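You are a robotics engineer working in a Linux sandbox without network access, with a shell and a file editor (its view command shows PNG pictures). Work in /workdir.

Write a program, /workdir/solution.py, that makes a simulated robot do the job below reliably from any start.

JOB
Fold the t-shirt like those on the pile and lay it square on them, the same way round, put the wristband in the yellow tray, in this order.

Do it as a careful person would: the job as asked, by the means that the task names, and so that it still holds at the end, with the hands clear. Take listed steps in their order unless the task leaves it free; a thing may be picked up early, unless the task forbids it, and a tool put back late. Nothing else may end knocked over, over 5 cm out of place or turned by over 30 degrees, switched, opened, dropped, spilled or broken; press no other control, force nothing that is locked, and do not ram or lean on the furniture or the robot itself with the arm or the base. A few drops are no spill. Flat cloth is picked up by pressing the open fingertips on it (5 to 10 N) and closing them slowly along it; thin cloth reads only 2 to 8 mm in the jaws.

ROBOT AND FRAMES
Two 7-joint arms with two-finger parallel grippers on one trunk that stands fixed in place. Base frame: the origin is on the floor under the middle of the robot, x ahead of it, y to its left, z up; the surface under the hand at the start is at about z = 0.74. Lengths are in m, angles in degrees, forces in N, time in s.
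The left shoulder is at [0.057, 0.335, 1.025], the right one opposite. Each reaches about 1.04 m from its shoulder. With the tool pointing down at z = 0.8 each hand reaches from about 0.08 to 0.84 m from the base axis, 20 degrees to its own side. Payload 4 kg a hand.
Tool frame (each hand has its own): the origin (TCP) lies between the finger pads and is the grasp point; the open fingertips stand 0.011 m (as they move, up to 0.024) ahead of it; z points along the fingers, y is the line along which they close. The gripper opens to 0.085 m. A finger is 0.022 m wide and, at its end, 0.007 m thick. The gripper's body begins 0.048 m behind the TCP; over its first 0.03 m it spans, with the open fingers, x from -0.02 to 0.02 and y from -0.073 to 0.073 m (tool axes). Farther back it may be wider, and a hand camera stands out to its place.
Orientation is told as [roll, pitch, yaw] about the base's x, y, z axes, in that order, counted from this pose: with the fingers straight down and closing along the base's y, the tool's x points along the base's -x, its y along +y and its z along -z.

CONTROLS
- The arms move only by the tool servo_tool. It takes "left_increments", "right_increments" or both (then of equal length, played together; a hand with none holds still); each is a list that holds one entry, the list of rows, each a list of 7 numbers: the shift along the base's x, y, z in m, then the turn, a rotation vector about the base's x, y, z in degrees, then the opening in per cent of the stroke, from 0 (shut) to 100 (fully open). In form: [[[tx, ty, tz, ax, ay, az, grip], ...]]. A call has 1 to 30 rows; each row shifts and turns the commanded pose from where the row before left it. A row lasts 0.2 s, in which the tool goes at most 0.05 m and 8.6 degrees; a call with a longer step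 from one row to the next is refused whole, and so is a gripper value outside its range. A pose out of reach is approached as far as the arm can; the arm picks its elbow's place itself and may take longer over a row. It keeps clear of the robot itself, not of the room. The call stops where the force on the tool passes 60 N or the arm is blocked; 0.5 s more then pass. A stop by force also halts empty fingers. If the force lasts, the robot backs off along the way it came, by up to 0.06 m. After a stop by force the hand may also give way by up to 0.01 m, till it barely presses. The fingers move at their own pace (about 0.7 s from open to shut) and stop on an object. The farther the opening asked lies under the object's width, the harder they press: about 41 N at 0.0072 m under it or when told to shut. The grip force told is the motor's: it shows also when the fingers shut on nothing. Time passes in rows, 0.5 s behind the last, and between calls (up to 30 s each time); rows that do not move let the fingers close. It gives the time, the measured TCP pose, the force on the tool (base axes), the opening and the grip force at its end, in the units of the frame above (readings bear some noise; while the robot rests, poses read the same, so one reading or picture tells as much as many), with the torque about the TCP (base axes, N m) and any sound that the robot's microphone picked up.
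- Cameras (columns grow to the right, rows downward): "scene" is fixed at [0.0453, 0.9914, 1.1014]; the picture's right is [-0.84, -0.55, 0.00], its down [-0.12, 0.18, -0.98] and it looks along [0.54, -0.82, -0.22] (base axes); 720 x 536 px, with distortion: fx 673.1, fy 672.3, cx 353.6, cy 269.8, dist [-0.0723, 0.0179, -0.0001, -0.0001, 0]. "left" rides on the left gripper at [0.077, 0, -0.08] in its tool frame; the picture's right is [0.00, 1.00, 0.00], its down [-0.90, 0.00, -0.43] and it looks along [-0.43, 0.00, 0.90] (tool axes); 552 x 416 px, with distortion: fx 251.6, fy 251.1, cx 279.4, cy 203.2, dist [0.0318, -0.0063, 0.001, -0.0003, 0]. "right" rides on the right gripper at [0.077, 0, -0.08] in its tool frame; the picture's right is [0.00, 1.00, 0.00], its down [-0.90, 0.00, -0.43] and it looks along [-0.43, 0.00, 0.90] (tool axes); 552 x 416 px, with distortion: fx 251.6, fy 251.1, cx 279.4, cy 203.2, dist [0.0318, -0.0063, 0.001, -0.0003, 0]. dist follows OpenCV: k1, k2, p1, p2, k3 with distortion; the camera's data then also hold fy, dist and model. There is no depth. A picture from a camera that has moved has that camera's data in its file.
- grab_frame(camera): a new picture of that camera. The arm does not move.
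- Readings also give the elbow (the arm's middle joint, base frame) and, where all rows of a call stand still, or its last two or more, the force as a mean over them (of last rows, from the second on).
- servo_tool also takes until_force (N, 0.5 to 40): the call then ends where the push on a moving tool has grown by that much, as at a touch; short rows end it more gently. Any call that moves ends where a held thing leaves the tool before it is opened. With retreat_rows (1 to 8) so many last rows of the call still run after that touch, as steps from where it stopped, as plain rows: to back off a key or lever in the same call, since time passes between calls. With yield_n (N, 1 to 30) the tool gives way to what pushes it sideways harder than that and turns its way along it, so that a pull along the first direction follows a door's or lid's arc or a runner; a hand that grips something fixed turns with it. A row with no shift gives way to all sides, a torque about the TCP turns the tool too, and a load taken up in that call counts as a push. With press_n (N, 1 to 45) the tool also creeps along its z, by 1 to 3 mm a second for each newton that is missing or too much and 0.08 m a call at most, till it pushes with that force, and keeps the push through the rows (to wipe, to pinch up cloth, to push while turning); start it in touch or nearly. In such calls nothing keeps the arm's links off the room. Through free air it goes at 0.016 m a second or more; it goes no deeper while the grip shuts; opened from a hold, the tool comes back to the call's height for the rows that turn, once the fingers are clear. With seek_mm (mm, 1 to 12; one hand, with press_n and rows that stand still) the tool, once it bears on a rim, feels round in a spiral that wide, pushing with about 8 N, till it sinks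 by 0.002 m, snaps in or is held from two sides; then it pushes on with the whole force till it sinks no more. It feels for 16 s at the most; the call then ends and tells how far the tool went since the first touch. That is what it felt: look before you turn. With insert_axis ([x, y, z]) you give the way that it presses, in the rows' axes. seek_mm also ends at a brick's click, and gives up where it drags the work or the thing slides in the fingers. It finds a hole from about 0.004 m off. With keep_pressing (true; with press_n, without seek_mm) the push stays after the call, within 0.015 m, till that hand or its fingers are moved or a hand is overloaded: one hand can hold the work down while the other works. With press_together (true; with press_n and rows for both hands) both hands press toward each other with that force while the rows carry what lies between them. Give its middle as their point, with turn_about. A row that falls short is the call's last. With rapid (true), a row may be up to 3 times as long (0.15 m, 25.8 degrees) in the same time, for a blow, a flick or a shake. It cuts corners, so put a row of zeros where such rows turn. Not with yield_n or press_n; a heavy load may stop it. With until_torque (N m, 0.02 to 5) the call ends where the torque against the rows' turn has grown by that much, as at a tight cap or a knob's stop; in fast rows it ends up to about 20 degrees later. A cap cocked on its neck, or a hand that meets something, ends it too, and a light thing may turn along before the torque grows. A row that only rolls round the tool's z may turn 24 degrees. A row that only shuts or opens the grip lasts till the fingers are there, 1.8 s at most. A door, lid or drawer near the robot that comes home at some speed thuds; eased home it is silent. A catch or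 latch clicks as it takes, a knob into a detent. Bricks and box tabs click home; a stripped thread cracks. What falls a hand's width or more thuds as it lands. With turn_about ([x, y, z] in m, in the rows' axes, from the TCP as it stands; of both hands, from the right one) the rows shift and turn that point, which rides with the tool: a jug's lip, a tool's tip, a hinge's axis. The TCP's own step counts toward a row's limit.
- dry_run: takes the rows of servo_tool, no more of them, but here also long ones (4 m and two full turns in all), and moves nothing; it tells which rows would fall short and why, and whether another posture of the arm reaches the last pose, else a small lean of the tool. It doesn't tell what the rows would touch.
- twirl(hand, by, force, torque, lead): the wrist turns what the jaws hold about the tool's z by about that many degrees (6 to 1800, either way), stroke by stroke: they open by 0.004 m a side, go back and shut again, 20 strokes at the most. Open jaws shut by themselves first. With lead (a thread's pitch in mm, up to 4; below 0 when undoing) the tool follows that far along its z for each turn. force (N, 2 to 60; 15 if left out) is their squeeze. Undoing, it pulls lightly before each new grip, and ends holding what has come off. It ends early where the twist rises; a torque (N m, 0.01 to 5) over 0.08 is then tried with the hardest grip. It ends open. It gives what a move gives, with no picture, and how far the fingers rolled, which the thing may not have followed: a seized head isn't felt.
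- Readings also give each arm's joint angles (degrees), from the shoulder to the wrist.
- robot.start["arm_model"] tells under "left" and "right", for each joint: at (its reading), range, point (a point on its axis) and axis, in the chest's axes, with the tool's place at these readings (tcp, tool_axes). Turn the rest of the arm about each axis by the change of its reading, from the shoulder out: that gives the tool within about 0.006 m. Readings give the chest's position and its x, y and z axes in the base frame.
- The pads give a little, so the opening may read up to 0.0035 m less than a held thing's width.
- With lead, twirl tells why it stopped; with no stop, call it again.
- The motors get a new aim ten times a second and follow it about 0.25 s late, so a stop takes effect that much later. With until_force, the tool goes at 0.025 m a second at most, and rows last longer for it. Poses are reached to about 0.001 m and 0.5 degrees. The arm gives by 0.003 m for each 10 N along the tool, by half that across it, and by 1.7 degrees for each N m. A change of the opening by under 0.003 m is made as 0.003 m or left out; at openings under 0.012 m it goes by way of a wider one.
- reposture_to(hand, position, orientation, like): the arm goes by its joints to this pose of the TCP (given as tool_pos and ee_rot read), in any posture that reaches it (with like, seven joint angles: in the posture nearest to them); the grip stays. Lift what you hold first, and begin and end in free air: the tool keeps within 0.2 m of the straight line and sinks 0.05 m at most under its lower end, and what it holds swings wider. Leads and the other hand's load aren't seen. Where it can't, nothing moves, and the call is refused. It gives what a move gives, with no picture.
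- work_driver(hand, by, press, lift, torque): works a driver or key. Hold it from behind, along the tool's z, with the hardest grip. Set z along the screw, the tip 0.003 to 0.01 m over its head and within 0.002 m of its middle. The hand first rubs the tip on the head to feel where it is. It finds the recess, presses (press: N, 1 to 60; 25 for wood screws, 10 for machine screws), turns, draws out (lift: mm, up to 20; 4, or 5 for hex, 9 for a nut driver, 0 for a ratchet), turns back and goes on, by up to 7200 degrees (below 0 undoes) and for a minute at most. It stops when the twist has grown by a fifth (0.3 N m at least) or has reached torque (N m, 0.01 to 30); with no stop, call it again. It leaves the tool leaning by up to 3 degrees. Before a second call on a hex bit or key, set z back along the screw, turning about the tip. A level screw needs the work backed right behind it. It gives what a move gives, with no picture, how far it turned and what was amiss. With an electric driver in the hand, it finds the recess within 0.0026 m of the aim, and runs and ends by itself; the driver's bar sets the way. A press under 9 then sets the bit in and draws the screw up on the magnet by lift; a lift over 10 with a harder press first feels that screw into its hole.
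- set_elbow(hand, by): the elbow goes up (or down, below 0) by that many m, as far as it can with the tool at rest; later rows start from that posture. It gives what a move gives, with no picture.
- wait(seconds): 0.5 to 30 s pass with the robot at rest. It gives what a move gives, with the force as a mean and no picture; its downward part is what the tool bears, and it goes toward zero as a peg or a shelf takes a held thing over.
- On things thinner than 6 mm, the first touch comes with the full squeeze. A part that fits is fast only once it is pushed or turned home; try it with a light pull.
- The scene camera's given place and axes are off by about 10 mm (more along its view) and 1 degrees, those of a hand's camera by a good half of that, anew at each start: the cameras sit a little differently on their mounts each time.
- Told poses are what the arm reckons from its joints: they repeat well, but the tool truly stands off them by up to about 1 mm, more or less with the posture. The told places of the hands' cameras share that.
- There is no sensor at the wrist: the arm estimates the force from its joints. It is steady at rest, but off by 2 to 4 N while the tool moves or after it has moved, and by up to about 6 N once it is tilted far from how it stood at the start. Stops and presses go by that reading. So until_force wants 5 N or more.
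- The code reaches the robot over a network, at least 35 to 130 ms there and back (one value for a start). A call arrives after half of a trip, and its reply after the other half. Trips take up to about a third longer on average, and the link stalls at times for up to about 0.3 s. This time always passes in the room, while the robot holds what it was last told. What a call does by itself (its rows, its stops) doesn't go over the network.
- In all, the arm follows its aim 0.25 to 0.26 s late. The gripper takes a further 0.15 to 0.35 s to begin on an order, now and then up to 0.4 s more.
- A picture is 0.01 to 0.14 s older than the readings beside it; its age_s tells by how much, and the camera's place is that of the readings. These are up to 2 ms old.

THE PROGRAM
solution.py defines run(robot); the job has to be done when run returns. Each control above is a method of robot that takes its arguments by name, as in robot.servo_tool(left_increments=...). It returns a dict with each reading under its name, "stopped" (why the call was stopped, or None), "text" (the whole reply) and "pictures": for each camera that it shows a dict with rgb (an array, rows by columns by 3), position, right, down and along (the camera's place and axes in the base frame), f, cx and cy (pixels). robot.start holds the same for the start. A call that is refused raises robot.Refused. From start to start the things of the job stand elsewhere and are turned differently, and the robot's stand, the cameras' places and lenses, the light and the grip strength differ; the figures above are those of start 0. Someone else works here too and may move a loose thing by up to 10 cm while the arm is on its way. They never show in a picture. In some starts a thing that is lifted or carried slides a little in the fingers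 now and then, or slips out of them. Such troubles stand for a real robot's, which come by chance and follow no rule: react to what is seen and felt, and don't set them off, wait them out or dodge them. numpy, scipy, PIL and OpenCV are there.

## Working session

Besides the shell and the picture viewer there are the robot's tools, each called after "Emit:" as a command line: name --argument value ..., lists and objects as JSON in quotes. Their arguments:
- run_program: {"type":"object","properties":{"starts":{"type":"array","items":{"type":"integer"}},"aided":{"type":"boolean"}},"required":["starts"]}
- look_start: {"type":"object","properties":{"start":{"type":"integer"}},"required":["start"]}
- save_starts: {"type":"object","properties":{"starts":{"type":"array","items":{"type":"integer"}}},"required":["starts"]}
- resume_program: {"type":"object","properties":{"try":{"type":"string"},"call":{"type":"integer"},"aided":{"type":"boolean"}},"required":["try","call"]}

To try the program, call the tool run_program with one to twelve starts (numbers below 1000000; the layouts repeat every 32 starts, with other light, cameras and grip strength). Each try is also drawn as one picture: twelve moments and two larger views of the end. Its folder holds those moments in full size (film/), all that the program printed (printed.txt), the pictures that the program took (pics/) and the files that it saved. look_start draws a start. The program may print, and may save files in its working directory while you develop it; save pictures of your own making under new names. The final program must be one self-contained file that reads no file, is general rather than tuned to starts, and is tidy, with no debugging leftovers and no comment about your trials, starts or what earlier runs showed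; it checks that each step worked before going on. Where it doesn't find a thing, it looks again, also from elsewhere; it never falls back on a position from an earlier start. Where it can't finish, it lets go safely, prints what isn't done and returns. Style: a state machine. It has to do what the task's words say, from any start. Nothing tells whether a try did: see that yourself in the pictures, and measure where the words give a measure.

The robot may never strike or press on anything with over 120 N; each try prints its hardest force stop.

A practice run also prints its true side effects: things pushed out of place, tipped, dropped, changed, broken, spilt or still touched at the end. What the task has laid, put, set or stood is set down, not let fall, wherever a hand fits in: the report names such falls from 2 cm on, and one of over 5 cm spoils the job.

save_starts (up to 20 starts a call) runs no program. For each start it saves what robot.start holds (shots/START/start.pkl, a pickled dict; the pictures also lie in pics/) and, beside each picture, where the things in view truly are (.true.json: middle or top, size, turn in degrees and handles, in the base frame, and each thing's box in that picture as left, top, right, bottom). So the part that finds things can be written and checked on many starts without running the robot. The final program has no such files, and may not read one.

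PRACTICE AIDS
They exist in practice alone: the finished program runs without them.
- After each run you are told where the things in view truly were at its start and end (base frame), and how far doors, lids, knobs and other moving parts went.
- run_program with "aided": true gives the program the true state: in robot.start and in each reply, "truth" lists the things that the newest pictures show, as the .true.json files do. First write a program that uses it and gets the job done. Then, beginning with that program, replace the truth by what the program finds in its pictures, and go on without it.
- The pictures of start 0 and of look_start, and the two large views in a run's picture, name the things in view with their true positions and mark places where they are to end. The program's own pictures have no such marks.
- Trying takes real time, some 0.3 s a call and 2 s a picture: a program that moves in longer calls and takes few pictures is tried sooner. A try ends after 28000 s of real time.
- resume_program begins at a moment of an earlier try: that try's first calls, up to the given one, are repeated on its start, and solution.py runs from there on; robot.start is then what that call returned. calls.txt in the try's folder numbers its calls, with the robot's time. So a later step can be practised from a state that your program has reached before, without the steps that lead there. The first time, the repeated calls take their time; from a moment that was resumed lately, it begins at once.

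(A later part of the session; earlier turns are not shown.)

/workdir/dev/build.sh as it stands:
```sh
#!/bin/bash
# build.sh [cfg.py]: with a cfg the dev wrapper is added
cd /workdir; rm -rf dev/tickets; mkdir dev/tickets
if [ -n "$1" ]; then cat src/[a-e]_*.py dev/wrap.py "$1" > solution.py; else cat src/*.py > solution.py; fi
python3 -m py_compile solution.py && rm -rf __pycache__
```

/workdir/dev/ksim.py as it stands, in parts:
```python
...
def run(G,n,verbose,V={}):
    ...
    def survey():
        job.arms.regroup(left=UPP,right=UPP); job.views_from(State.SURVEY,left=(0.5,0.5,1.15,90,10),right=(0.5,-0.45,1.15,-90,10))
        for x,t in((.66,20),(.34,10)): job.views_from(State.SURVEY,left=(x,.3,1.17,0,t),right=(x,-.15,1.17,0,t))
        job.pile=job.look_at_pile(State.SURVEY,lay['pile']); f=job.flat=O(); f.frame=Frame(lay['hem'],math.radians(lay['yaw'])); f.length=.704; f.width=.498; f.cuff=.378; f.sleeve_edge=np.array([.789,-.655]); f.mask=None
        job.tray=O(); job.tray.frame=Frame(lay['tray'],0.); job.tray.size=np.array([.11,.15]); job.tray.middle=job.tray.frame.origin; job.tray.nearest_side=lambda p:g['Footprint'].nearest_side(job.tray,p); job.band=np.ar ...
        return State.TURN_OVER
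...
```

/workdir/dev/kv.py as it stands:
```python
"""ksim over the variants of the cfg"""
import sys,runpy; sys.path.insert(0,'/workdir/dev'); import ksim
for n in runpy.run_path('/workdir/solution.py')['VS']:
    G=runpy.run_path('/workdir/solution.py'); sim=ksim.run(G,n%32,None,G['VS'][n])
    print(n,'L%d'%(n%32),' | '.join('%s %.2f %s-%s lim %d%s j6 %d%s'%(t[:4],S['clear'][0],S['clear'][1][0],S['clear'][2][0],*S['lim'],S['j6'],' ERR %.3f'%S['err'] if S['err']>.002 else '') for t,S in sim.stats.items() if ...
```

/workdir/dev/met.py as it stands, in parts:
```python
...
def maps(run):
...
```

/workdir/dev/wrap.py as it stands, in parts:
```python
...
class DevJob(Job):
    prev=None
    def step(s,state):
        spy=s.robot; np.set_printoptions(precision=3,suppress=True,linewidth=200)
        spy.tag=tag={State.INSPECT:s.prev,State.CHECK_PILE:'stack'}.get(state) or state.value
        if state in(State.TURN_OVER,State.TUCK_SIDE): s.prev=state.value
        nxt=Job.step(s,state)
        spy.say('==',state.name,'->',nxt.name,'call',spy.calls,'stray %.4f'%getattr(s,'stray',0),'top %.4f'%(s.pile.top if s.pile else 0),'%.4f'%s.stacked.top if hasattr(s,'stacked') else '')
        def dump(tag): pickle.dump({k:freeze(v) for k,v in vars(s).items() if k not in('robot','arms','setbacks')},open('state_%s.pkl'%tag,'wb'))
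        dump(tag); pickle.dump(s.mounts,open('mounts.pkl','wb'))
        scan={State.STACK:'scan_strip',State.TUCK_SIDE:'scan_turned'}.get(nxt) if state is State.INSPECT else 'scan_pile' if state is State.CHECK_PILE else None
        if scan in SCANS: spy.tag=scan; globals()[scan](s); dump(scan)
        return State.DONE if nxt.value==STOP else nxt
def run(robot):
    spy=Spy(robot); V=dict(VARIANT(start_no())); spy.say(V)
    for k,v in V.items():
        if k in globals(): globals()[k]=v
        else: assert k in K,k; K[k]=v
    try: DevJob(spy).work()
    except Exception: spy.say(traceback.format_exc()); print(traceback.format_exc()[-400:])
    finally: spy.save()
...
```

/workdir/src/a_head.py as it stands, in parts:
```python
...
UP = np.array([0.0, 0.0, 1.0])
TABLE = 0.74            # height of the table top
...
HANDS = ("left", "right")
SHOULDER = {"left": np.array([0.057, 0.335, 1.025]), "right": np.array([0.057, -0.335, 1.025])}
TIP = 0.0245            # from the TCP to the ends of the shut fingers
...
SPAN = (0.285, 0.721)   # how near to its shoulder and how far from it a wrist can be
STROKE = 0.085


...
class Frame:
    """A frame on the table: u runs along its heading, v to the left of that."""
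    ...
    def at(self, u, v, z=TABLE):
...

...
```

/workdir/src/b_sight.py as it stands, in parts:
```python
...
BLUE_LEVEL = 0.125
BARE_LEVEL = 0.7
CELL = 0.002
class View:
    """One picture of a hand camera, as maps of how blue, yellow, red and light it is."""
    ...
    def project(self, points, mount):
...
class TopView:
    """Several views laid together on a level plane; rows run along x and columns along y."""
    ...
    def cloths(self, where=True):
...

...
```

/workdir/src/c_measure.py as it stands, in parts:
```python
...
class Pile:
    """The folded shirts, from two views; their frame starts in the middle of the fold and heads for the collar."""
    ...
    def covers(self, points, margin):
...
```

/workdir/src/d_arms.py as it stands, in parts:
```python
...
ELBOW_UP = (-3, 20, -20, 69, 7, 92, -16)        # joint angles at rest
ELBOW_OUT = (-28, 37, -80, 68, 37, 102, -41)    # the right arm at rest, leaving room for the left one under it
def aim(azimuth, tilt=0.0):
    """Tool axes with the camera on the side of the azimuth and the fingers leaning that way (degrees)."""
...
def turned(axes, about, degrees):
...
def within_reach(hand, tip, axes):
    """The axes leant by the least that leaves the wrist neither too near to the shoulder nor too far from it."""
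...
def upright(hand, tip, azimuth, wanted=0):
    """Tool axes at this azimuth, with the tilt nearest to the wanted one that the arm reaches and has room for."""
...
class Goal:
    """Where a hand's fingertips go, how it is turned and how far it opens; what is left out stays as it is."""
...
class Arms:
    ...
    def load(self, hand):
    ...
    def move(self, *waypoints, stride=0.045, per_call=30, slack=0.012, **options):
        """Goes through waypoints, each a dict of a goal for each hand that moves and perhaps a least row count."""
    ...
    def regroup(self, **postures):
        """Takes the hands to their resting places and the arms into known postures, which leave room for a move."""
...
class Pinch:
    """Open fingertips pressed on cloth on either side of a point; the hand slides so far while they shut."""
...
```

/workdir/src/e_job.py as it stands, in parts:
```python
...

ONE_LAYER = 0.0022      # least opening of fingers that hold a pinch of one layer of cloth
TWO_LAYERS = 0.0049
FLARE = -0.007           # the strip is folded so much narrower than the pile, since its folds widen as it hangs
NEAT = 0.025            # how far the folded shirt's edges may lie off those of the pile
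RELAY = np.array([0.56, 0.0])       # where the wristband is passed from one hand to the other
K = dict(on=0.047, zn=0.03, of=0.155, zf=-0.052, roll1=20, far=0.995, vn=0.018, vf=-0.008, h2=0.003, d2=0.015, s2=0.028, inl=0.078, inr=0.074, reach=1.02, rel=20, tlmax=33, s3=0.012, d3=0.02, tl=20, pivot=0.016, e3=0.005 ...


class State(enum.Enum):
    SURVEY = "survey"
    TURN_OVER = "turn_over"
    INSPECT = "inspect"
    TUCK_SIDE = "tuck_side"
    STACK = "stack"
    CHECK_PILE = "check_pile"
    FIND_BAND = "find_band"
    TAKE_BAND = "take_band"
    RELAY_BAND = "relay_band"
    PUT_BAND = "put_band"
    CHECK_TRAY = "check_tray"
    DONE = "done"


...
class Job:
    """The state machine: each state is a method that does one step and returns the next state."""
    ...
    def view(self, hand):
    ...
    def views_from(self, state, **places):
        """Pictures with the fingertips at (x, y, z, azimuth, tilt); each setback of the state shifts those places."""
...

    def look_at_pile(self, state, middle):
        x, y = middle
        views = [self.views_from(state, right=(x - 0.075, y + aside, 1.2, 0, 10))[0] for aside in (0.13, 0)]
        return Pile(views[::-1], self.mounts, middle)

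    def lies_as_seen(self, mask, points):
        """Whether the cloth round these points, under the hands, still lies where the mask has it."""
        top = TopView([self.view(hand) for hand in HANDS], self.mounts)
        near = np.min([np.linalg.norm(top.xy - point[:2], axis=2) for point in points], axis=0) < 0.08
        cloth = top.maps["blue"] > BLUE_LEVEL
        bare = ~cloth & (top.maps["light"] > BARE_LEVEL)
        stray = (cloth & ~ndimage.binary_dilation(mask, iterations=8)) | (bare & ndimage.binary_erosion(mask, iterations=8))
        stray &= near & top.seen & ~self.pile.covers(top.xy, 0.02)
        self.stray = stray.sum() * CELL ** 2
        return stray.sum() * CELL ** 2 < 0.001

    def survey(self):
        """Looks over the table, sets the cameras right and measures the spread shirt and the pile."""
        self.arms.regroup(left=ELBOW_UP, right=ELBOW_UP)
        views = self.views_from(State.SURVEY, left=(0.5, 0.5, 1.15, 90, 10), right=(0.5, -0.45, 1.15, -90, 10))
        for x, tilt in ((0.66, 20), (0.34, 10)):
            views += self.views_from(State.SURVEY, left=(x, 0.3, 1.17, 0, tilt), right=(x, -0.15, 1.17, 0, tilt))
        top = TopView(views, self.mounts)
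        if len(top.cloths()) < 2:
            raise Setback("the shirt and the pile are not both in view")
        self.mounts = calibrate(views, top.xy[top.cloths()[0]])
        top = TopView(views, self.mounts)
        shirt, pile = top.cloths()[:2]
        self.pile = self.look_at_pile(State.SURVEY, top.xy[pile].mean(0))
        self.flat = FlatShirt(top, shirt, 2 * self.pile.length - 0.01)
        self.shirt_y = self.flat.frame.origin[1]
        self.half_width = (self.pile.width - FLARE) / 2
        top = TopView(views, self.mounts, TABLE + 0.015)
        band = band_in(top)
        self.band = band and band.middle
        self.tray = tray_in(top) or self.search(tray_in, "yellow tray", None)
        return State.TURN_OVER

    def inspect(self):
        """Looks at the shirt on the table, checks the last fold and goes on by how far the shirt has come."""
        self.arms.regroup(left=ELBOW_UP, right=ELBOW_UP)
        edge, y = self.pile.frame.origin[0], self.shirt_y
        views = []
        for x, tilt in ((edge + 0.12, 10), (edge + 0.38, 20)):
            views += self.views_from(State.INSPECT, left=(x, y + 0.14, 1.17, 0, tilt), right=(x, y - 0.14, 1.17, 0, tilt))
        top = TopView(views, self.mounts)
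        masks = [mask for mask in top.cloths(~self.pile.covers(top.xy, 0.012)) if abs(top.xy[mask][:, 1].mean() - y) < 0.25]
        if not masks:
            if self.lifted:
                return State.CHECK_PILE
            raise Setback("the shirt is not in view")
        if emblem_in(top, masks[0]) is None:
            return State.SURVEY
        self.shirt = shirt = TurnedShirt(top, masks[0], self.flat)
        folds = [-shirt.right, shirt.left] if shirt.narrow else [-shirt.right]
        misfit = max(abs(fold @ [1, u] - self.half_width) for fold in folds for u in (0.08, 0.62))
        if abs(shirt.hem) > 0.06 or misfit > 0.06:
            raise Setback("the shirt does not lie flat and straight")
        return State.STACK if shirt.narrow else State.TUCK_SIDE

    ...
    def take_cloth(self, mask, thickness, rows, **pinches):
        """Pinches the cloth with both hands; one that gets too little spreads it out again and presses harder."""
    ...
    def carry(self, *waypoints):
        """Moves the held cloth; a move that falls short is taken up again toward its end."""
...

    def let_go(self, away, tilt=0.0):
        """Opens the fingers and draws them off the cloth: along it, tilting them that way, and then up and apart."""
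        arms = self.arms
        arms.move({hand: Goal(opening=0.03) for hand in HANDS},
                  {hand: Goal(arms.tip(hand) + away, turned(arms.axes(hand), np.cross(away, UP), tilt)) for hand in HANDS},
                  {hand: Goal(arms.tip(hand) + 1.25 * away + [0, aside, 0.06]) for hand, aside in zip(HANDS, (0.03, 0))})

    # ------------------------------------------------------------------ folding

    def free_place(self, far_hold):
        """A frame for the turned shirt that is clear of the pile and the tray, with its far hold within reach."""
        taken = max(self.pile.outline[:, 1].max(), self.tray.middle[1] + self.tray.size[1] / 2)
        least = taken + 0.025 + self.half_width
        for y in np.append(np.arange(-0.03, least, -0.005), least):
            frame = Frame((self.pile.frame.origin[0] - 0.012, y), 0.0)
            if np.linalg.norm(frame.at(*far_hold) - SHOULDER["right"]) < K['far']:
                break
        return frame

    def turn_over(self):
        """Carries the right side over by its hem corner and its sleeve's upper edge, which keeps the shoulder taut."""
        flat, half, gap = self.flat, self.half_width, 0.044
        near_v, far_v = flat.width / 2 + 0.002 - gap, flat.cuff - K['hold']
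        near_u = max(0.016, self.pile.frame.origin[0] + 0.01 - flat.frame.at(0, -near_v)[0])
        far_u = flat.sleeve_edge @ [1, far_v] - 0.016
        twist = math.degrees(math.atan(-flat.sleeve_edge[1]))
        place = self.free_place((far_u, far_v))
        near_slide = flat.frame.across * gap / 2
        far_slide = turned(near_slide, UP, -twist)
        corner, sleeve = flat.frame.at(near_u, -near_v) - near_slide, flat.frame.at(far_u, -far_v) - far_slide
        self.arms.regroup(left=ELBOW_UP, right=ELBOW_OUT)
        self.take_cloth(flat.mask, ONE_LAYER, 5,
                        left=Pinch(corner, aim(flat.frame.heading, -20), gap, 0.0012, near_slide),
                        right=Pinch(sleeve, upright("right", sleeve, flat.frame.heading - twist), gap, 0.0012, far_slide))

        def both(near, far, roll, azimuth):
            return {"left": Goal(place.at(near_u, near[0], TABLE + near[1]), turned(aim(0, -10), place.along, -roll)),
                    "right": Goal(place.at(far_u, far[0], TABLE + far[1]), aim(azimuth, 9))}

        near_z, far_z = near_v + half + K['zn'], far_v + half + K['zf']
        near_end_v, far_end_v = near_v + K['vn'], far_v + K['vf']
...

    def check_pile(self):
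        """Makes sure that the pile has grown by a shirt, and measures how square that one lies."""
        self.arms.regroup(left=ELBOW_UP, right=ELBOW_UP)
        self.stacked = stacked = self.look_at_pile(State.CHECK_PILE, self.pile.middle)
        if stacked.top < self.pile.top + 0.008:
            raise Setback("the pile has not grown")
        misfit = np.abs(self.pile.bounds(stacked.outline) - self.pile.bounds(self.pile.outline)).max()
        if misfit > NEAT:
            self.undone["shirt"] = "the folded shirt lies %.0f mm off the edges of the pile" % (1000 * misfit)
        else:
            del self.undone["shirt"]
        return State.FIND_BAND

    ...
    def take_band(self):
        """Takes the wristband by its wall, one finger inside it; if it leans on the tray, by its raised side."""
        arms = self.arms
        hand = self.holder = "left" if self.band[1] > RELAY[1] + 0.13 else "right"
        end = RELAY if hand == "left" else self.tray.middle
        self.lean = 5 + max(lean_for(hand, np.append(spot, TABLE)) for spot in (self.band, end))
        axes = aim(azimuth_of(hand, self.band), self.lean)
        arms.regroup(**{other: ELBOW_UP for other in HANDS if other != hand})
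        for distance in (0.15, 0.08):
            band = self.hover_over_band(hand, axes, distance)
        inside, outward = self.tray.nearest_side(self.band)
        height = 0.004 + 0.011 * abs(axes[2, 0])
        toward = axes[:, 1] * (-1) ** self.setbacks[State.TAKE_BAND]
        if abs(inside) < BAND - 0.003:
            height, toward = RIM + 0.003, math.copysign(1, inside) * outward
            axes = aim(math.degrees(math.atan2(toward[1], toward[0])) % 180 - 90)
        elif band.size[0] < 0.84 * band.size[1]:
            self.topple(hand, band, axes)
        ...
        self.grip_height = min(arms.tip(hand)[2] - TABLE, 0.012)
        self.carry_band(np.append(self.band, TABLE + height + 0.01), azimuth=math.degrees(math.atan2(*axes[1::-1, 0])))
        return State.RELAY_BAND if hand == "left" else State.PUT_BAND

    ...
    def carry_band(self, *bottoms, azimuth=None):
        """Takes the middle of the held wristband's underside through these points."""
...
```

```bash
cd /workdir; python3 dev/met.py view/met.png $(ls runs | grep ^030) 2>&1 | tail -15; python3 dev/ba.py view/ba.png $(ls runs | grep ^030) | cut -d'|' -f2; grep -h "out of reach\|blocked" runs/030*/trace.txt | cut -c1-220
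```

```text
673 L1  in  79  74 w 268 tl 34+26 tr +1 o 8.4 7.1 n1 | L 132 141 136 R 129 134 140 | W 285 out   8   8 hump  12 ev  -8
677 L5  in  79  75 w 269 tl 33+26 tr +1 o 5.9 6.8 n1 | L 139 142 151 R 129 132 140 | W 293 out   8   9 hump  12 ev   7
680 L8  in  78  74 w 274 tl 25+26 tr -0 o 6.2 6.6 n1 | L 144 150 168 R 128 132 135 | W 309 out  20   8 hump  16 ev   7
682 L10 in  80  75 w 273 tl 20+22 tr -0 o 7.6 8.0 n1 | L 142 144 159 R 131 135 143 | W 302 out  12   8 hump  16 ev  -6
683 L11 in  79  75 w 275 tl 21+26 tr +1 o 7.7 7.3 n1 | L 139 145 156 R 135 137 143 | W 299 out  11   6 hump  14 ev   7
688 L16 in  79  75 w 272 tl 30+26 tr +1 o 6.2 8.2 n1 | L 139 147 142 R 129 137 141 | W 291 out   5   8 hump  10 ev  -3
690 L18 in  79  76 w 270 tl 25+26 tr +0 o 6.9 6.9 n1 | L 136 147 147 R 128 131 131 | W 288 out   5   9 hump  18 ev   6
692 L20 in  78  75 w 272 tl 22+26 tr -0 o 4.8 6.1 n5 | L 135 148 145 R 132 134 140 | W 294 out   8   8 hump  13 ev   5
694 L22 in  79  77 w 275 tl 30+27 tr +2 o 6.0 6.4 n1 | L 141 141 135 R 131 126 129 | W 285 out   6   9 hump  19 ev   2
696 L24 in  79  74 w 279 tl 30+27 tr +2 o 6.4 8.8 n1 | L 145 142 148 R 137 144 156 | W 308 out   5  14 hump  14 ev  -9
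700 L28 in  79  75 w 271 tl 33+26 tr +1 o 6.4 6.4 n1 | L 139 139 150 R 129 132 128 | W 291 out  11   9 hump  16 ev   8
703 L31 in  80  75 w 280 tl 29+28 tr +4 o 6.8 7.3 n1 | L 147 151 148 R 136 138 143 | W 296 out   3   5 hump  12 ev   1
 673 far max/med 195 178 near max/med -179 -174  L 143 R -145 
 677 far max/med 186 168 near max/med -186 -182  L 150 R -142 
 680 far max/med 188 172 near max/med -184 -178  L 166 R -139 
 682 far max/med 186 171 near max/med -192 -187  L 166 R -144 
 683 far max/med 170 154 near max/med -186 -184  L 154 R -144 
 688 far max/med 198 179 near max/med -178 -173  L 145 R -149 
 690 far max/med 188 172 near max/med -181 -174  L 151 R -142 
 692 far max/med 190 173 near max/med -186 -182  L 151 R -143 
 694 far max/med 189 179 near max/med -174 -172  L 145 R -141 
 696 far max/med 186 167 near max/med -182 -179  L 149 R -163 
 700 far max/med 181 166 near max/med -189 -182  L 152 R -138 
 703 far max/med 182 164 near max/med -185 -183  L 152 R -149 
```

View /workdir/view/met.png

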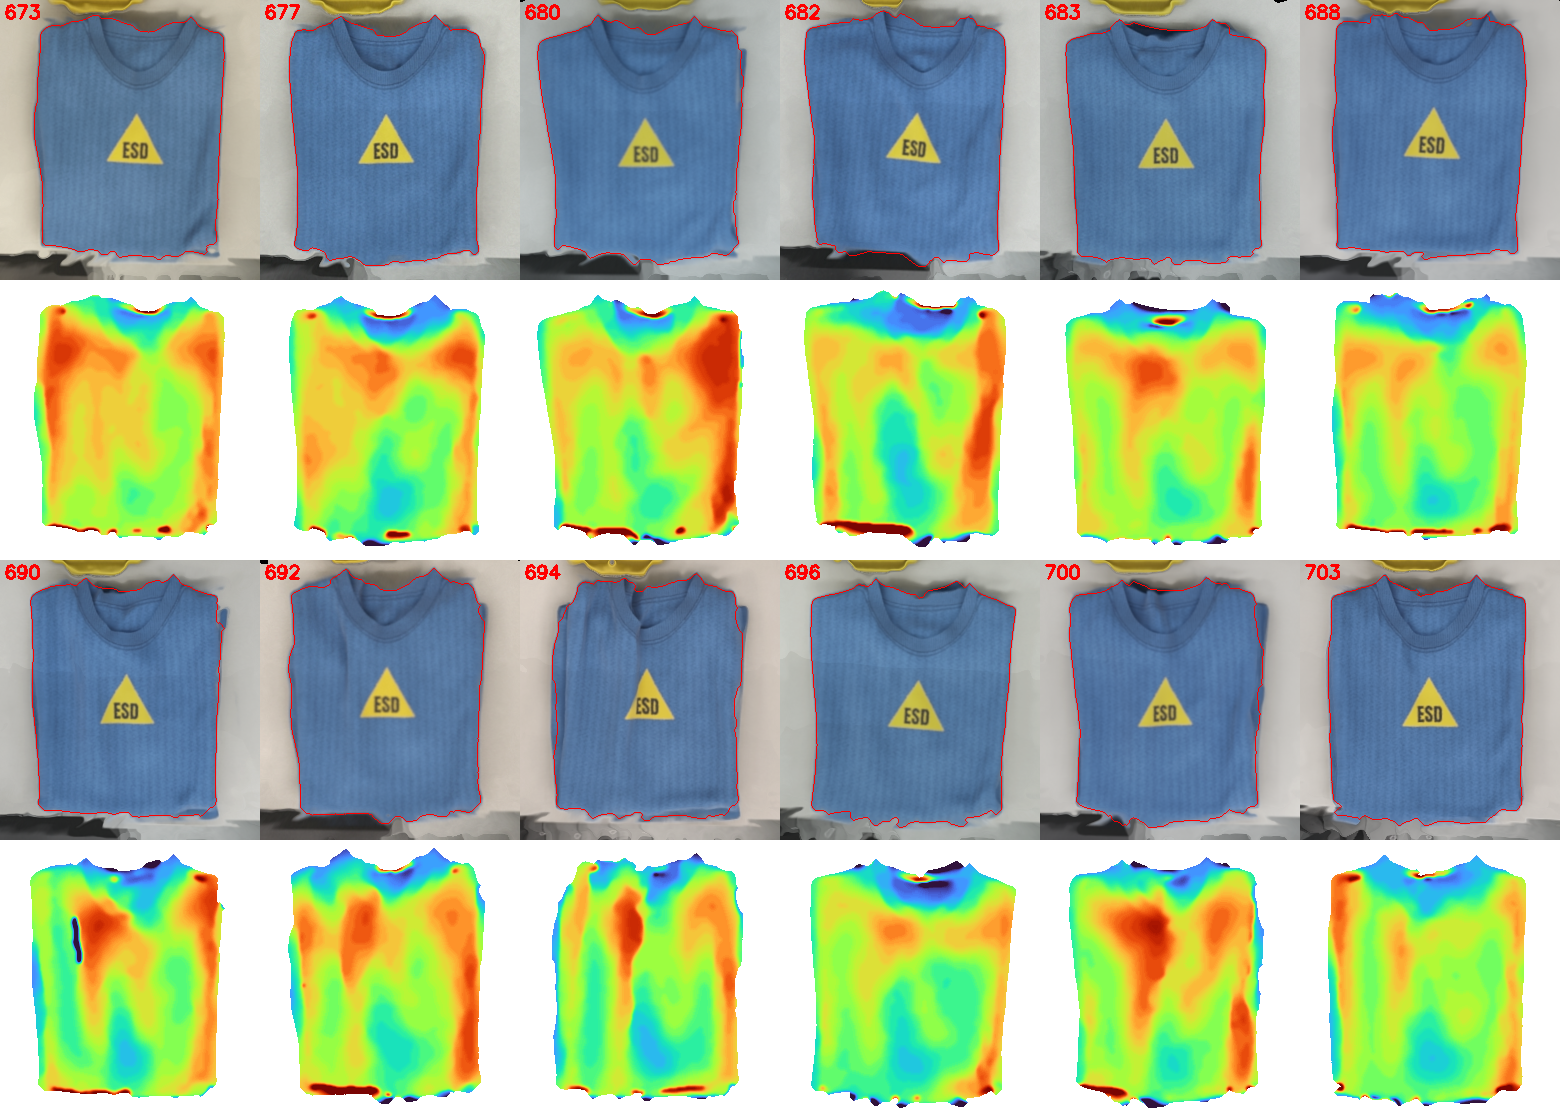

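```bash
cd /workdir
cat > dev/ten.py <<'E'
import sys,pickle,numpy as np
for run in sys.argv[1:]:
    L=pickle.load(open('/workdir/runs/%s/log.pkl'%run,'rb')); o=[r for g,r in L if g=='stack' and all(0.001<r.get(h+'_opening',0)<.015 for h in('left','right'))]
    print(run[-3:],'T',' '.join('%4.1f'%((r['right_force'][1]-r['left_force'][1])/2) for r in o),'| Fz %.0f %.0f'%(o[0]['left_force'][2],o[0]['right_force'][2]),'| ol',' '.join('%.1f'%(1000*r['left_opening']) for r in o),'| or',' '.join('%.1f'%(1000*r['right_opening']) for r in o))
E
python3 dev/ten.py $(ls runs | grep ^030) 028_start{643,644,649,665}; python3 - <<'E'
import sys,pickle
exec(''.join(open('/workdir/src/'+f).read() for f in('a_head.py','b_sight.py','c_measure.py','d_arms.py')))
L=pickle.load(open('/workdir/runs/030_start688/log.pkl','rb')); p=dict([r['pictures']['right'] for t,r in L if 'right' in r.get('pictures',{})][0])
for dx,z,tilt in((-.075,1.2,10),(-.07,1.23,12),(-.06,1.23,10),(-.085,1.23,13)):
    ax=aim(0,tilt); tcp=np.array([dx,0,z])-TIP*ax[:,2]; p.update(position=tcp+ax@[.077,0,-.08],right=ax@[0,1,0.],down=ax@[-.902,0,-.431],along=ax@[-.431,0,.902]); v=View('right',p)
    print(dx,z,tilt,[np.round(v.project(np.array([u,0,.80]),np.zeros(6))[1]).item() for u in(-.2,-.18,.18,.2)])
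E
```

```text
673 T  0.0 -1.8  2.5  0.5  0.1  1.9 | Fz 7 5 | ol 8.8 8.4 8.4 8.0 8.0 8.4 | or 7.1 6.7 6.7 6.7 6.7 7.1
677 T -1.2 -1.8  3.3  4.0  2.7  2.8 | Fz 11 10 | ol 5.9 5.9 5.9 5.9 5.9 5.9 | or 6.8 6.8 6.8 6.8 6.8 6.8
680 T -1.2 -0.9  1.8  0.9  0.2  1.8 | Fz 9 8 | ol 7.4 6.2 6.2 6.2 6.2 6.2 | or 6.6 6.6 6.6 6.6 6.6 6.6
682 T  0.2  0.2  5.0  3.0  2.5  3.7 | Fz 8 7 | ol 8.4 7.6 7.6 7.6 7.6 7.6 | or 8.8 8.0 8.0 8.0 8.0 8.0
683 T -0.1 -0.4  2.0  1.8 -0.5  0.5 | Fz 8 8 | ol 7.3 6.6 6.6 6.6 6.6 7.7 | or 7.3 7.3 7.3 7.3 7.3 7.3
688 T  1.4  1.7  6.0  6.8  5.5  6.2 | Fz 10 9 | ol 6.2 6.2 6.2 6.2 6.2 6.2 | or 8.6 8.2 8.2 8.2 8.2 8.2
690 T  0.1  0.1  1.7  0.7  0.7  0.3 | Fz 12 8 | ol 7.3 6.9 6.9 6.9 6.9 6.9 | or 6.9 6.9 6.9 6.9 6.9 6.9
692 T  0.4  1.1  2.0  0.3  4.7  4.2  4.0  4.4 | Fz 7 6 | ol 4.8 4.8 4.8 4.8 4.8 4.8 4.8 4.8 | or 6.4 6.4 6.4 6.1 6.1 6.1 6.1 6.1
694 T -0.1  0.0  2.4  1.7  1.7  1.2 | Fz 7 7 | ol 6.4 6.0 6.0 6.0 6.0 6.0 | or 6.8 6.4 6.4 6.4 6.4 6.4
696 T  0.1  0.2  6.2  4.7  4.2  5.0 | Fz 10 5 | ol 7.5 6.8 6.8 6.4 6.4 6.4 | or 8.8 8.8 8.8 8.8 8.8 8.8
700 T  0.4 -0.2  1.8  1.6  1.7  1.2 | Fz 10 8 | ol 6.4 5.9 5.9 5.9 5.9 6.4 | or 6.8 6.4 6.4 6.4 6.4 6.4
703 T  0.9  0.6  4.4  3.4  3.0  4.2 | Fz 6 8 | ol 6.8 6.4 6.4 6.4 6.4 6.8 | or 7.3 7.3 7.3 7.3 7.3 7.3
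643 T -2.0 -1.1 -0.1  0.8 -0.3  0.2 | Fz 9 6 | ol 9.9 9.9 9.9 9.6 9.6 9.6 | or 6.3 6.3 6.3 6.3 6.3 6.3
644 T -1.2 -1.1  1.2  1.4  1.6  0.4 | Fz 9 8 | ol 6.5 5.3 5.3 4.7 4.7 4.7 | or 10.0 9.2 9.2 9.2 9.2 9.5
649 T  1.2  1.2  3.9  3.5  3.1  3.3 | Fz 9 5 | ol 5.9 5.3 5.3 5.3 5.3 5.3 | or 7.3 7.3 7.3 7.3 7.3 7.3
665 T -0.2  0.9  3.0  2.1  1.9  3.4 | Fz 8 8 | ol 6.1 6.1 6.1 6.1 6.1 6.1 | or 8.8 5.4 5.4 5.4 5.4 5.4
-0.075 1.2 10 [221.0, 212.0, 15.0, 1.0]
-0.07 1.23 12 [225.0, 217.0, 37.0, 25.0]
-0.06 1.23 10 [222.0, 214.0, 32.0, 19.0]
-0.085 1.23 13 [222.0, 214.0, 33.0, 21.0]
```

```bash
cd /workdir; python3 - <<'E'
import glob,pickle,numpy as np,collections
D=collections.defaultdict(list)
for f in sorted(glob.glob('runs/0[23][0-9]_*/log.pkl')):
    if f[5:8]<'021': continue
    L=pickle.load(open(f,'rb'))
    for tag in('turn_over','tuck_side','stack'):
        o=[r for g,r in L if g==tag and 'left_opening' in r and r['left_tool_pos'][2]<.78 and r['right_tool_pos'][2]<.78 and max(r['left_opening'],r['right_opening'])<.015]
        if o:
            for h in('left','right'): D[tag,h].append(round(1000*o[0][h+'_opening'],1))
            if len(o)>1 and tag=='stack': print(f,[(r['left_opening'],r['right_opening']) for r in o])
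for k,v in D.items(): print(k,len(v),np.percentile(v,[0,2,10,50,90,98,100]).round(1))
print(sorted(D['stack','left'])[:12],sorted(D['stack','right'])[:6])
E
```

```text
runs/026_start446/log.pkl [(0.0048, 0.0077), (0.0064, 0.0077)]
runs/030_start692/log.pkl [(0.0048, 0.0064), (0.0048, 0.0064), (0.0048, 0.0064)]
('turn_over', 'left') 72 [2.9 3.  3.2 3.7 5.1 5.6 6.7]
('turn_over', 'right') 72 [3.  3.1 3.3 4.  5.2 5.9 6.1]
('tuck_side', 'left') 72 [3.1 3.1 3.3 4.2 6.1 6.7 6.9]
('tuck_side', 'right') 72 [3.4 3.5 3.8 4.5 5.3 5.9 6.1]
('stack', 'left') 72 [4.8 5.1 6.1 6.8 8.4 8.9 9.9]
('stack', 'right') 72 [ 6.3  6.3  6.6  7.2  8.4  8.9 10. ]
[4.8, 4.8, 5.6, 5.7, 5.9, 5.9, 5.9, 6.1, 6.1, 6.1, 6.2, 6.2] [6.3, 6.3, 6.4, 6.5, 6.5, 6.5]
```

```bash
cd /workdir; cp -r src dev/old/src030; python3 - <<'E'
p='src/e_job.py'; s=open(p).read()
def swap(start,end,new):
    global s
    i=s.index(start); j=s.index(end,i); s=s[:i]+new+s[j:]

swap("ONE_LAYER = ","\n\nclass State",'''ONE_LAYER = 0.0022      # least opening of fingers that hold a pinch of one layer of cloth
TWO_LAYERS = 0.0044
WAIST = 0.008           # by how much the strip's middle comes out narrower than its fold lines are aimed
COLLAR_LEAD = 0.032     # by how much the collar half is longer than the hem half, which it has to cover
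INSET = {"left": 0.078, "right": 0.074}     # held so far from its edges, the strip hangs with its sides folded
STRETCH = 0.024         # by how much the hands move apart to keep the strip taut
NEAT = 0.025            # how far the folded shirt's edges may lie off those of the pile
RELAY = np.array([0.56, 0.0])               # where the wristband is passed from one hand to the other
''')
s=s.replace("(self.pile.width - FLARE) / 2","(self.pile.width + WAIST) / 2")

swap("    def look_at_pile(","    def survey(",'''    def look_at_pile(self, state, middle):
        x, y = middle
        views = [self.views_from(state, right=(x - 0.072, y + aside, 1.235, 0, 10))[0] for aside in (0.13, 0)]
        return Pile(views[::-1], self.mounts, middle)

    def lies_as_seen(self, mask, points):
        """Whether the cloth round these points, under the hands, still lies where the mask has it."""
        top = TopView([self.view(hand) for hand in HANDS], self.mounts)
        near = np.min([np.linalg.norm(top.xy - point[:2], axis=2) for point in points], axis=0) < 0.08
        cloth = top.maps["blue"] > BLUE_LEVEL
        bare = ~cloth & (top.maps["light"] > BARE_LEVEL)
        added = cloth & ~ndimage.binary_dilation(mask, iterations=8)
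        missing = bare & ndimage.binary_erosion(mask, iterations=8)
        changed = (added | missing) & near & top.seen & ~self.pile.covers(top.xy, 0.02)
        return changed.sum() * CELL ** 2 < 0.001

''')
s=s.replace('''            views += self.views_from(State.INSPECT, left=(x, y + 0.14, 1.17, 0, tilt), right=(x, y - 0.14, 1.17, 0, tilt))
''','''            views += self.views_from(State.INSPECT, left=(x, y + 0.14, 1.17, 0, tilt),
                                     right=(x, y - 0.14, 1.17, 0, tilt))
''')
s=s.replace('''        masks = [mask for mask in top.cloths(~self.pile.covers(top.xy, 0.012)) if abs(top.xy[mask][:, 1].mean() - y) < 0.25]
''','''        beside_pile = top.cloths(~self.pile.covers(top.xy, 0.012))
        masks = [mask for mask in beside_pile if abs(top.xy[mask][:, 1].mean() - y) < 0.25]
''')
swap("    def let_go(","    def check_pile(",'''    def let_go(self, away, tilt=0.0):
        """Opens the fingers and draws them off the cloth: along it, tilting them that way, and then up and apart."""
        arms, about = self.arms, np.cross(away, UP)
        apart = {"left": np.array([0, 0.03, 0.06]), "right": np.array([0, 0, 0.06])}
        arms.move({hand: Goal(opening=0.03) for hand in HANDS},
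                  {hand: Goal(arms.tip(hand) + away, turned(arms.axes(hand), about, tilt)) for hand in HANDS},
                  {hand: Goal(arms.tip(hand) + 1.25 * away + apart[hand]) for hand in HANDS})

    # ------------------------------------------------------------------ folding

    def free_place(self, far_hold):
        """A frame for the turned shirt that is clear of the pile and the tray, with its far hold within reach."""
        taken = max(self.pile.outline[:, 1].max(), self.tray.middle[1] + self.tray.size[1] / 2)
        least = taken + 0.025 + self.half_width
        for y in np.append(np.arange(-0.03, least, -0.005), least):
            frame = Frame((self.pile.frame.origin[0] - 0.012, y), 0.0)
            if np.linalg.norm(frame.at(*far_hold) - SHOULDER["right"]) < REACH - 0.025:
                break
        return frame

    def turn_over(self):
        """Carries the right side over by its hem corner and its sleeve's upper edge, which keeps the shoulder taut."""
        flat, half, gap = self.flat, self.half_width, 0.044
        near_v, far_v = flat.width / 2 + 0.002 - gap, flat.cuff - 0.094
        near_u = max(0.016, self.pile.frame.origin[0] + 0.01 - flat.frame.at(0, -near_v)[0])
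        far_u = flat.sleeve_edge @ [1, far_v] - 0.016
        twist = math.degrees(math.atan(-flat.sleeve_edge[1]))
        place = self.free_place((far_u, far_v))
        near_slide = flat.frame.across * gap / 2
        far_slide = turned(near_slide, UP, -twist)
        corner, sleeve = flat.frame.at(near_u, -near_v) - near_slide, flat.frame.at(far_u, -far_v) - far_slide
        self.arms.regroup(left=ELBOW_UP, right=ELBOW_OUT)
        self.take_cloth(flat.mask, ONE_LAYER, 5,
                        left=Pinch(corner, aim(flat.frame.heading, -20), gap, 0.0012, near_slide),
                        right=Pinch(sleeve, upright("right", sleeve, flat.frame.heading - twist), gap, 0.0012,
                                    far_slide))

        def both(near, far, roll, azimuth):
            """Goals with the holds at (v, height) in the turned shirt's frame."""
            near_axes = turned(aim(0, -10), place.along, -roll)
            return {"left": Goal(place.at(near_u, near[0], TABLE + near[1]), near_axes),
                    "right": Goal(place.at(far_u, far[0], TABLE + far[1]), aim(azimuth, 9))}

        near_z, far_z = near_v + half + 0.03, far_v + half - 0.052
        near_end, far_end = near_v + 0.018, far_v - 0.008
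        self.shirt_y = place.at(0, 0.08)[1]
        self.carry(both((-half - 0.047, near_z), (-half - 0.155, far_z), 20, 0))
        self.carry(both((0.05 - half, near_z), (0.06 - half, far_z), 20, 0),
                   both((near_end - 0.01, 0.04), (near_end - 0.01, 0.09), 0, twist),
                   both((near_end, 0.016), (far_end, 0.016), 0, twist))
        self.let_go(0.012 * place.across)
        return State.INSPECT

    def tuck_side(self):
        """Lifts the left fold line till the side hangs free, and draws that side flat under the shirt."""
        frame, half, gap = self.shirt.frame, self.half_width, 0.052
        near_u = max(self.shirt.hem + 0.03, self.pile.frame.origin[0] + 0.02 - frame.at(0, half)[0])
        far_u = self.flat.length - 0.075
        spots = {"left": frame.at(near_u, half), "right": frame.at(far_u, half)}
        axes = {hand: upright(hand, spot, frame.heading) for hand, spot in spots.items()}
        slide, held, stretch = -frame.across * gap / 2, half - gap / 2, 0.014
        self.arms.regroup(left=ELBOW_UP, right=ELBOW_OUT)
        self.take_cloth(self.shirt.mask, ONE_LAYER, 6,
                        **{hand: Pinch(spots[hand], axes[hand], gap, 0.0012, slide) for hand in HANDS})

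        def both(v, height, *rolls):
            """Goals with the fold line taut at (v, height) in the shirt's frame."""
            return {hand: Goal(frame.at(u, v, TABLE + height), turned(axes[hand], frame.along, -roll))
                    for hand, u, roll in zip(HANDS, (near_u - stretch, far_u + stretch), rolls)}

        self.shirt_y = frame.at(self.flat.length / 2, 0)[1]
        self.carry(both(0.02 - half, half + held + 0.003, 15, 0))
        self.carry(both(-0.045, 0.11, 22, 5), both(0.02, 0.045, 22, 5), both(held + 0.015, 0.016, 30, 10))
        self.let_go(0.02 * frame.across)
        return State.INSPECT

    def landing(self, side, height):
        """How far back over the pile the left hand reaches, and the lean it had best have when it takes the strip."""
        pile = self.pile
        for back in pile.length + np.arange(0.02, -0.03, -0.003):
            tip = pile.frame.at(back, side, pile.top + height)
            if np.linalg.norm(tip - SHOULDER["left"]) < REACH:
                break
        fingers = within_reach("left", tip, aim(pile.frame.heading - 90))[:, 2]
        return back, np.clip(math.degrees(math.atan2(-fingers[1], -fingers[2])) - 20, 20, 33)

    def stack(self):
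        """Lifts the strip across its middle, by both layers of each side, and lays it on the pile, ends first."""
        arms, frame, gap = self.arms, self.shirt.frame, 0.065
        self.pile = pile = self.look_at_pile(State.STACK, self.pile.middle)
        u = (self.flat.length - COLLAR_LEAD) / 2
        hang = self.flat.length - u - gap / 2
        left, right = self.shirt.left @ [1, u], self.shirt.right @ [1, u]
        middle = (left + right) / 2
        holds = {"left": left - INSET["left"], "right": right + INSET["right"]}
        sides = {hand: holds[hand] - middle + way * STRETCH / 2 for hand, way in zip(HANDS, (1, -1))}
        back, lean = self.landing(sides["left"], hang + 0.03)
        leans = {"left": lean, "right": 0}
        axes = {hand: aim(frame.heading - 90, leans[hand]) for hand in HANDS}
        arms.regroup(left=ELBOW_UP, right=ELBOW_UP)
        self.take_cloth(self.shirt.mask, TWO_LAYERS, 7,
                        **{hand: Pinch(frame.at(u, holds[hand]), axes[hand], gap, 0.0007) for hand in HANDS})

        def over_pile(along, height):
            """Goals with the held ridge so far along the pile and so high over it, however the hands must lean."""
            goals = {}
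            for hand in HANDS:
                tip = pile.frame.at(along, sides[hand], pile.top + height)
                leant = within_reach(hand, tip, aim(pile.frame.heading - 90, leans[hand]))
                goals[hand] = Goal(tip + 0.016 * (leant[:, 2] - axes[hand][:, 2]), leant)
            return goals

        touchdown = (back - 0.005, hang + 0.005)
        slope = np.linspace(touchdown, (gap / 2 + 0.035, 0.04), 4)[1:]
        self.lifted = True
        self.carry({hand: Goal(frame.at(u, middle + sides[hand], pile.top + hang + 0.03)) for hand in HANDS})
        self.carry(over_pile(back, hang + 0.03))
        self.carry({"rows": 8, **over_pile(*touchdown)})
        self.carry(*(over_pile(*point) for point in slope), over_pile(gap / 2 + 0.004, 0.02))
        self.let_go(0.004 * UP - 0.04 * pile.frame.along, 16)
        arms.move({"left": Goal(arms.tip("left") + [0.08, 0.12, 0.08]),
                   "right": Goal(arms.tip("right") + [0.08, 0, 0.06])})
        return State.CHECK_PILE

''')
s=s.replace("self.stacked = stacked = self.look_at_pile","stacked = self.look_at_pile")
s=s.replace('''        self.carry_band(np.append(self.band, TABLE + height + 0.01), azimuth=math.degrees(math.atan2(*axes[1::-1, 0])))
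''','''        azimuth = math.degrees(math.atan2(axes[1, 0], axes[0, 0]))
        self.carry_band(np.append(self.band, TABLE + height + 0.01), azimuth=azimuth)
''')
open(p,'w').write(s)
p='src/a_head.py'; s=open(p).read()
s=s.replace("STROKE = 0.085\n","REACH = 1.02            # how far from its shoulder a hand is sent\nSTROKE = 0.085          # the widest opening of a gripper\n")
open(p,'w').write(s)

p='dev/wrap.py'; s=open(p).read()
s=s.replace("    prev=None\n","    prev=None\n    def look_at_pile(s,state,middle):\n        p=Job.look_at_pile(s,state,middle)\n        if state is State.CHECK_PILE: s.stacked=p\n        return p\n")
s=s.replace("        if k in globals(): globals()[k]=v\n        else: assert k in K,k; K[k]=v\n","        assert k in globals(),k; globals()[k]=v\n")
open(p,'w').write(s)
E
sed -i 's/(.275-g\["FLARE"\])\/2/(.275+g["WAIST"])\/2/' dev/ksim.py
cat > dev/cfg.py <<'E'
SCANS=('scan_pile',)
A={}; B=dict(STRETCH=.034)
VS={710:A,742:B,734:B,725:A,707:B,704:A,711:B,719:A,723:B,730:A,731:B,733:A}
def VARIANT(n): return VS[n]
E
dev/build.sh dev/cfg.py; awk 'length>120{print FILENAME": "FNR": "length}' src/*.py; timeout 500 python3 dev/kv.py 2>&1 | cut -c1-150; python3 - <<'E'
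import glob,pickle,numpy as np
v=[(st['flat'][2]['length'],st['pile'][2]['length'],st['pile'][2]['width']) for st in (pickle.load(open(f,'rb')) for f in glob.glob('/workdir/runs/0[23][0-9]_*/state_stack.pkl') if f.split('runs/')[1][:3]>='021')]
print(np.percentile(v,[0,10,50,90,100],axis=0).round(4))
E
```

```text
710 L6 turn 0.01 w-u lim 14r6 j6 34 | tuck 0.09 w-u lim 8l4 j6 -11 | stac 0.03 c-w lim 3r6 j6 12
742 L6 turn 0.01 w-u lim 14r6 j6 34 | tuck 0.09 w-u lim 8l4 j6 -11 | stac 0.03 c-w lim 3r6 j6 12
734 L30 turn 0.02 w-u lim 9l4 j6 23 | tuck 0.13 w-u lim 8l4 j6 -1 | stac 0.03 c-w lim 7r6 j6 15
725 L21 turn 0.02 w-u lim 10l4 j6 23 | tuck 0.13 w-u lim 8l4 j6 -2 | stac 0.03 c-w lim 6r6 j6 16
707 L3 turn 0.04 f-u lim 15r6 j6 34 | tuck 0.09 w-u lim 8l4 j6 -11 | stac 0.03 c-w lim 3r6 j6 24
704 L0 turn 0.05 w-u lim 11l4 j6 24 | tuck 0.13 w-u lim 7l4 j6 -3 | stac 0.03 c-w lim 6r6 j6 29
711 L7 turn 0.06 w-u lim 7l4 j6 25 | tuck 0.14 w-u lim 8l4 j6 0 | stac 0.03 c-w lim 4r6 j6 22
719 L15 turn 0.07 f-u lim 11l4 j6 24 | tuck 0.13 w-u lim 7l4 j6 -3 | stac 0.01 c-w lim 4r6 j6 24
723 L19 turn 0.08 f-u lim 7l4 j6 25 | tuck 0.14 w-u lim 8l4 j6 0 | stac 0.01 c-w lim 2r6 j6 24
730 L26 turn 0.07 f-u lim 9l4 j6 22 | tuck 0.13 w-u lim 8l4 j6 -1 | stac 0.02 c-w lim 5r6 j6 26
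731 L27 turn 0.08 f-u lim 7l4 j6 26 | tuck 0.14 w-u lim 8l4 j6 0 | stac 0.01 c-w lim 5r6 j6 24
733 L29 turn 0.08 f-u lim 13l4 j6 25 | tuck 0.13 w-u lim 8l4 j6 -2 | stac 0.01 c-w lim 4r6 j6 24
[[0.6982 0.3555 0.2745]
 [0.7027 0.3573 0.2757]
 [0.7076 0.3591 0.2771]
 [0.7108 0.3619 0.2785]
 [0.7169 0.3656 0.2803]]
```

```bash
cd /workdir; cat dev/cfg.py; cat dev/build.sh; ls; ls runs | tail -15; wc -l src/* solution.py
```

```text
SCANS=('scan_pile',)
A={}; B=dict(STRETCH=.034)
VS={710:A,742:B,734:B,725:A,707:B,704:A,711:B,719:A,723:B,730:A,731:B,733:A}
def VARIANT(n): return VS[n]
#!/bin/bash
# build.sh [cfg.py]: with a cfg the dev wrapper is added
cd /workdir; rm -rf dev/tickets; mkdir dev/tickets
if [ -n "$1" ]; then cat src/[a-e]_*.py dev/wrap.py "$1" > solution.py; else cat src/*.py > solution.py; fi
python3 -m py_compile solution.py && rm -rf __pycache__
dev
pics
runs
shots
solution.py
src
start0
view
028_start665
028_start670
029_start10
030_start673
030_start677
030_start680
030_start682
030_start683
030_start688
030_start690
030_start692
030_start694
030_start696
030_start700
030_start703
    69 src/a_head.py
   158 src/b_sight.py
   169 src/c_measure.py
   215 src/d_arms.py
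   466 src/e_job.py
  1148 solution.py
  2225 total
```

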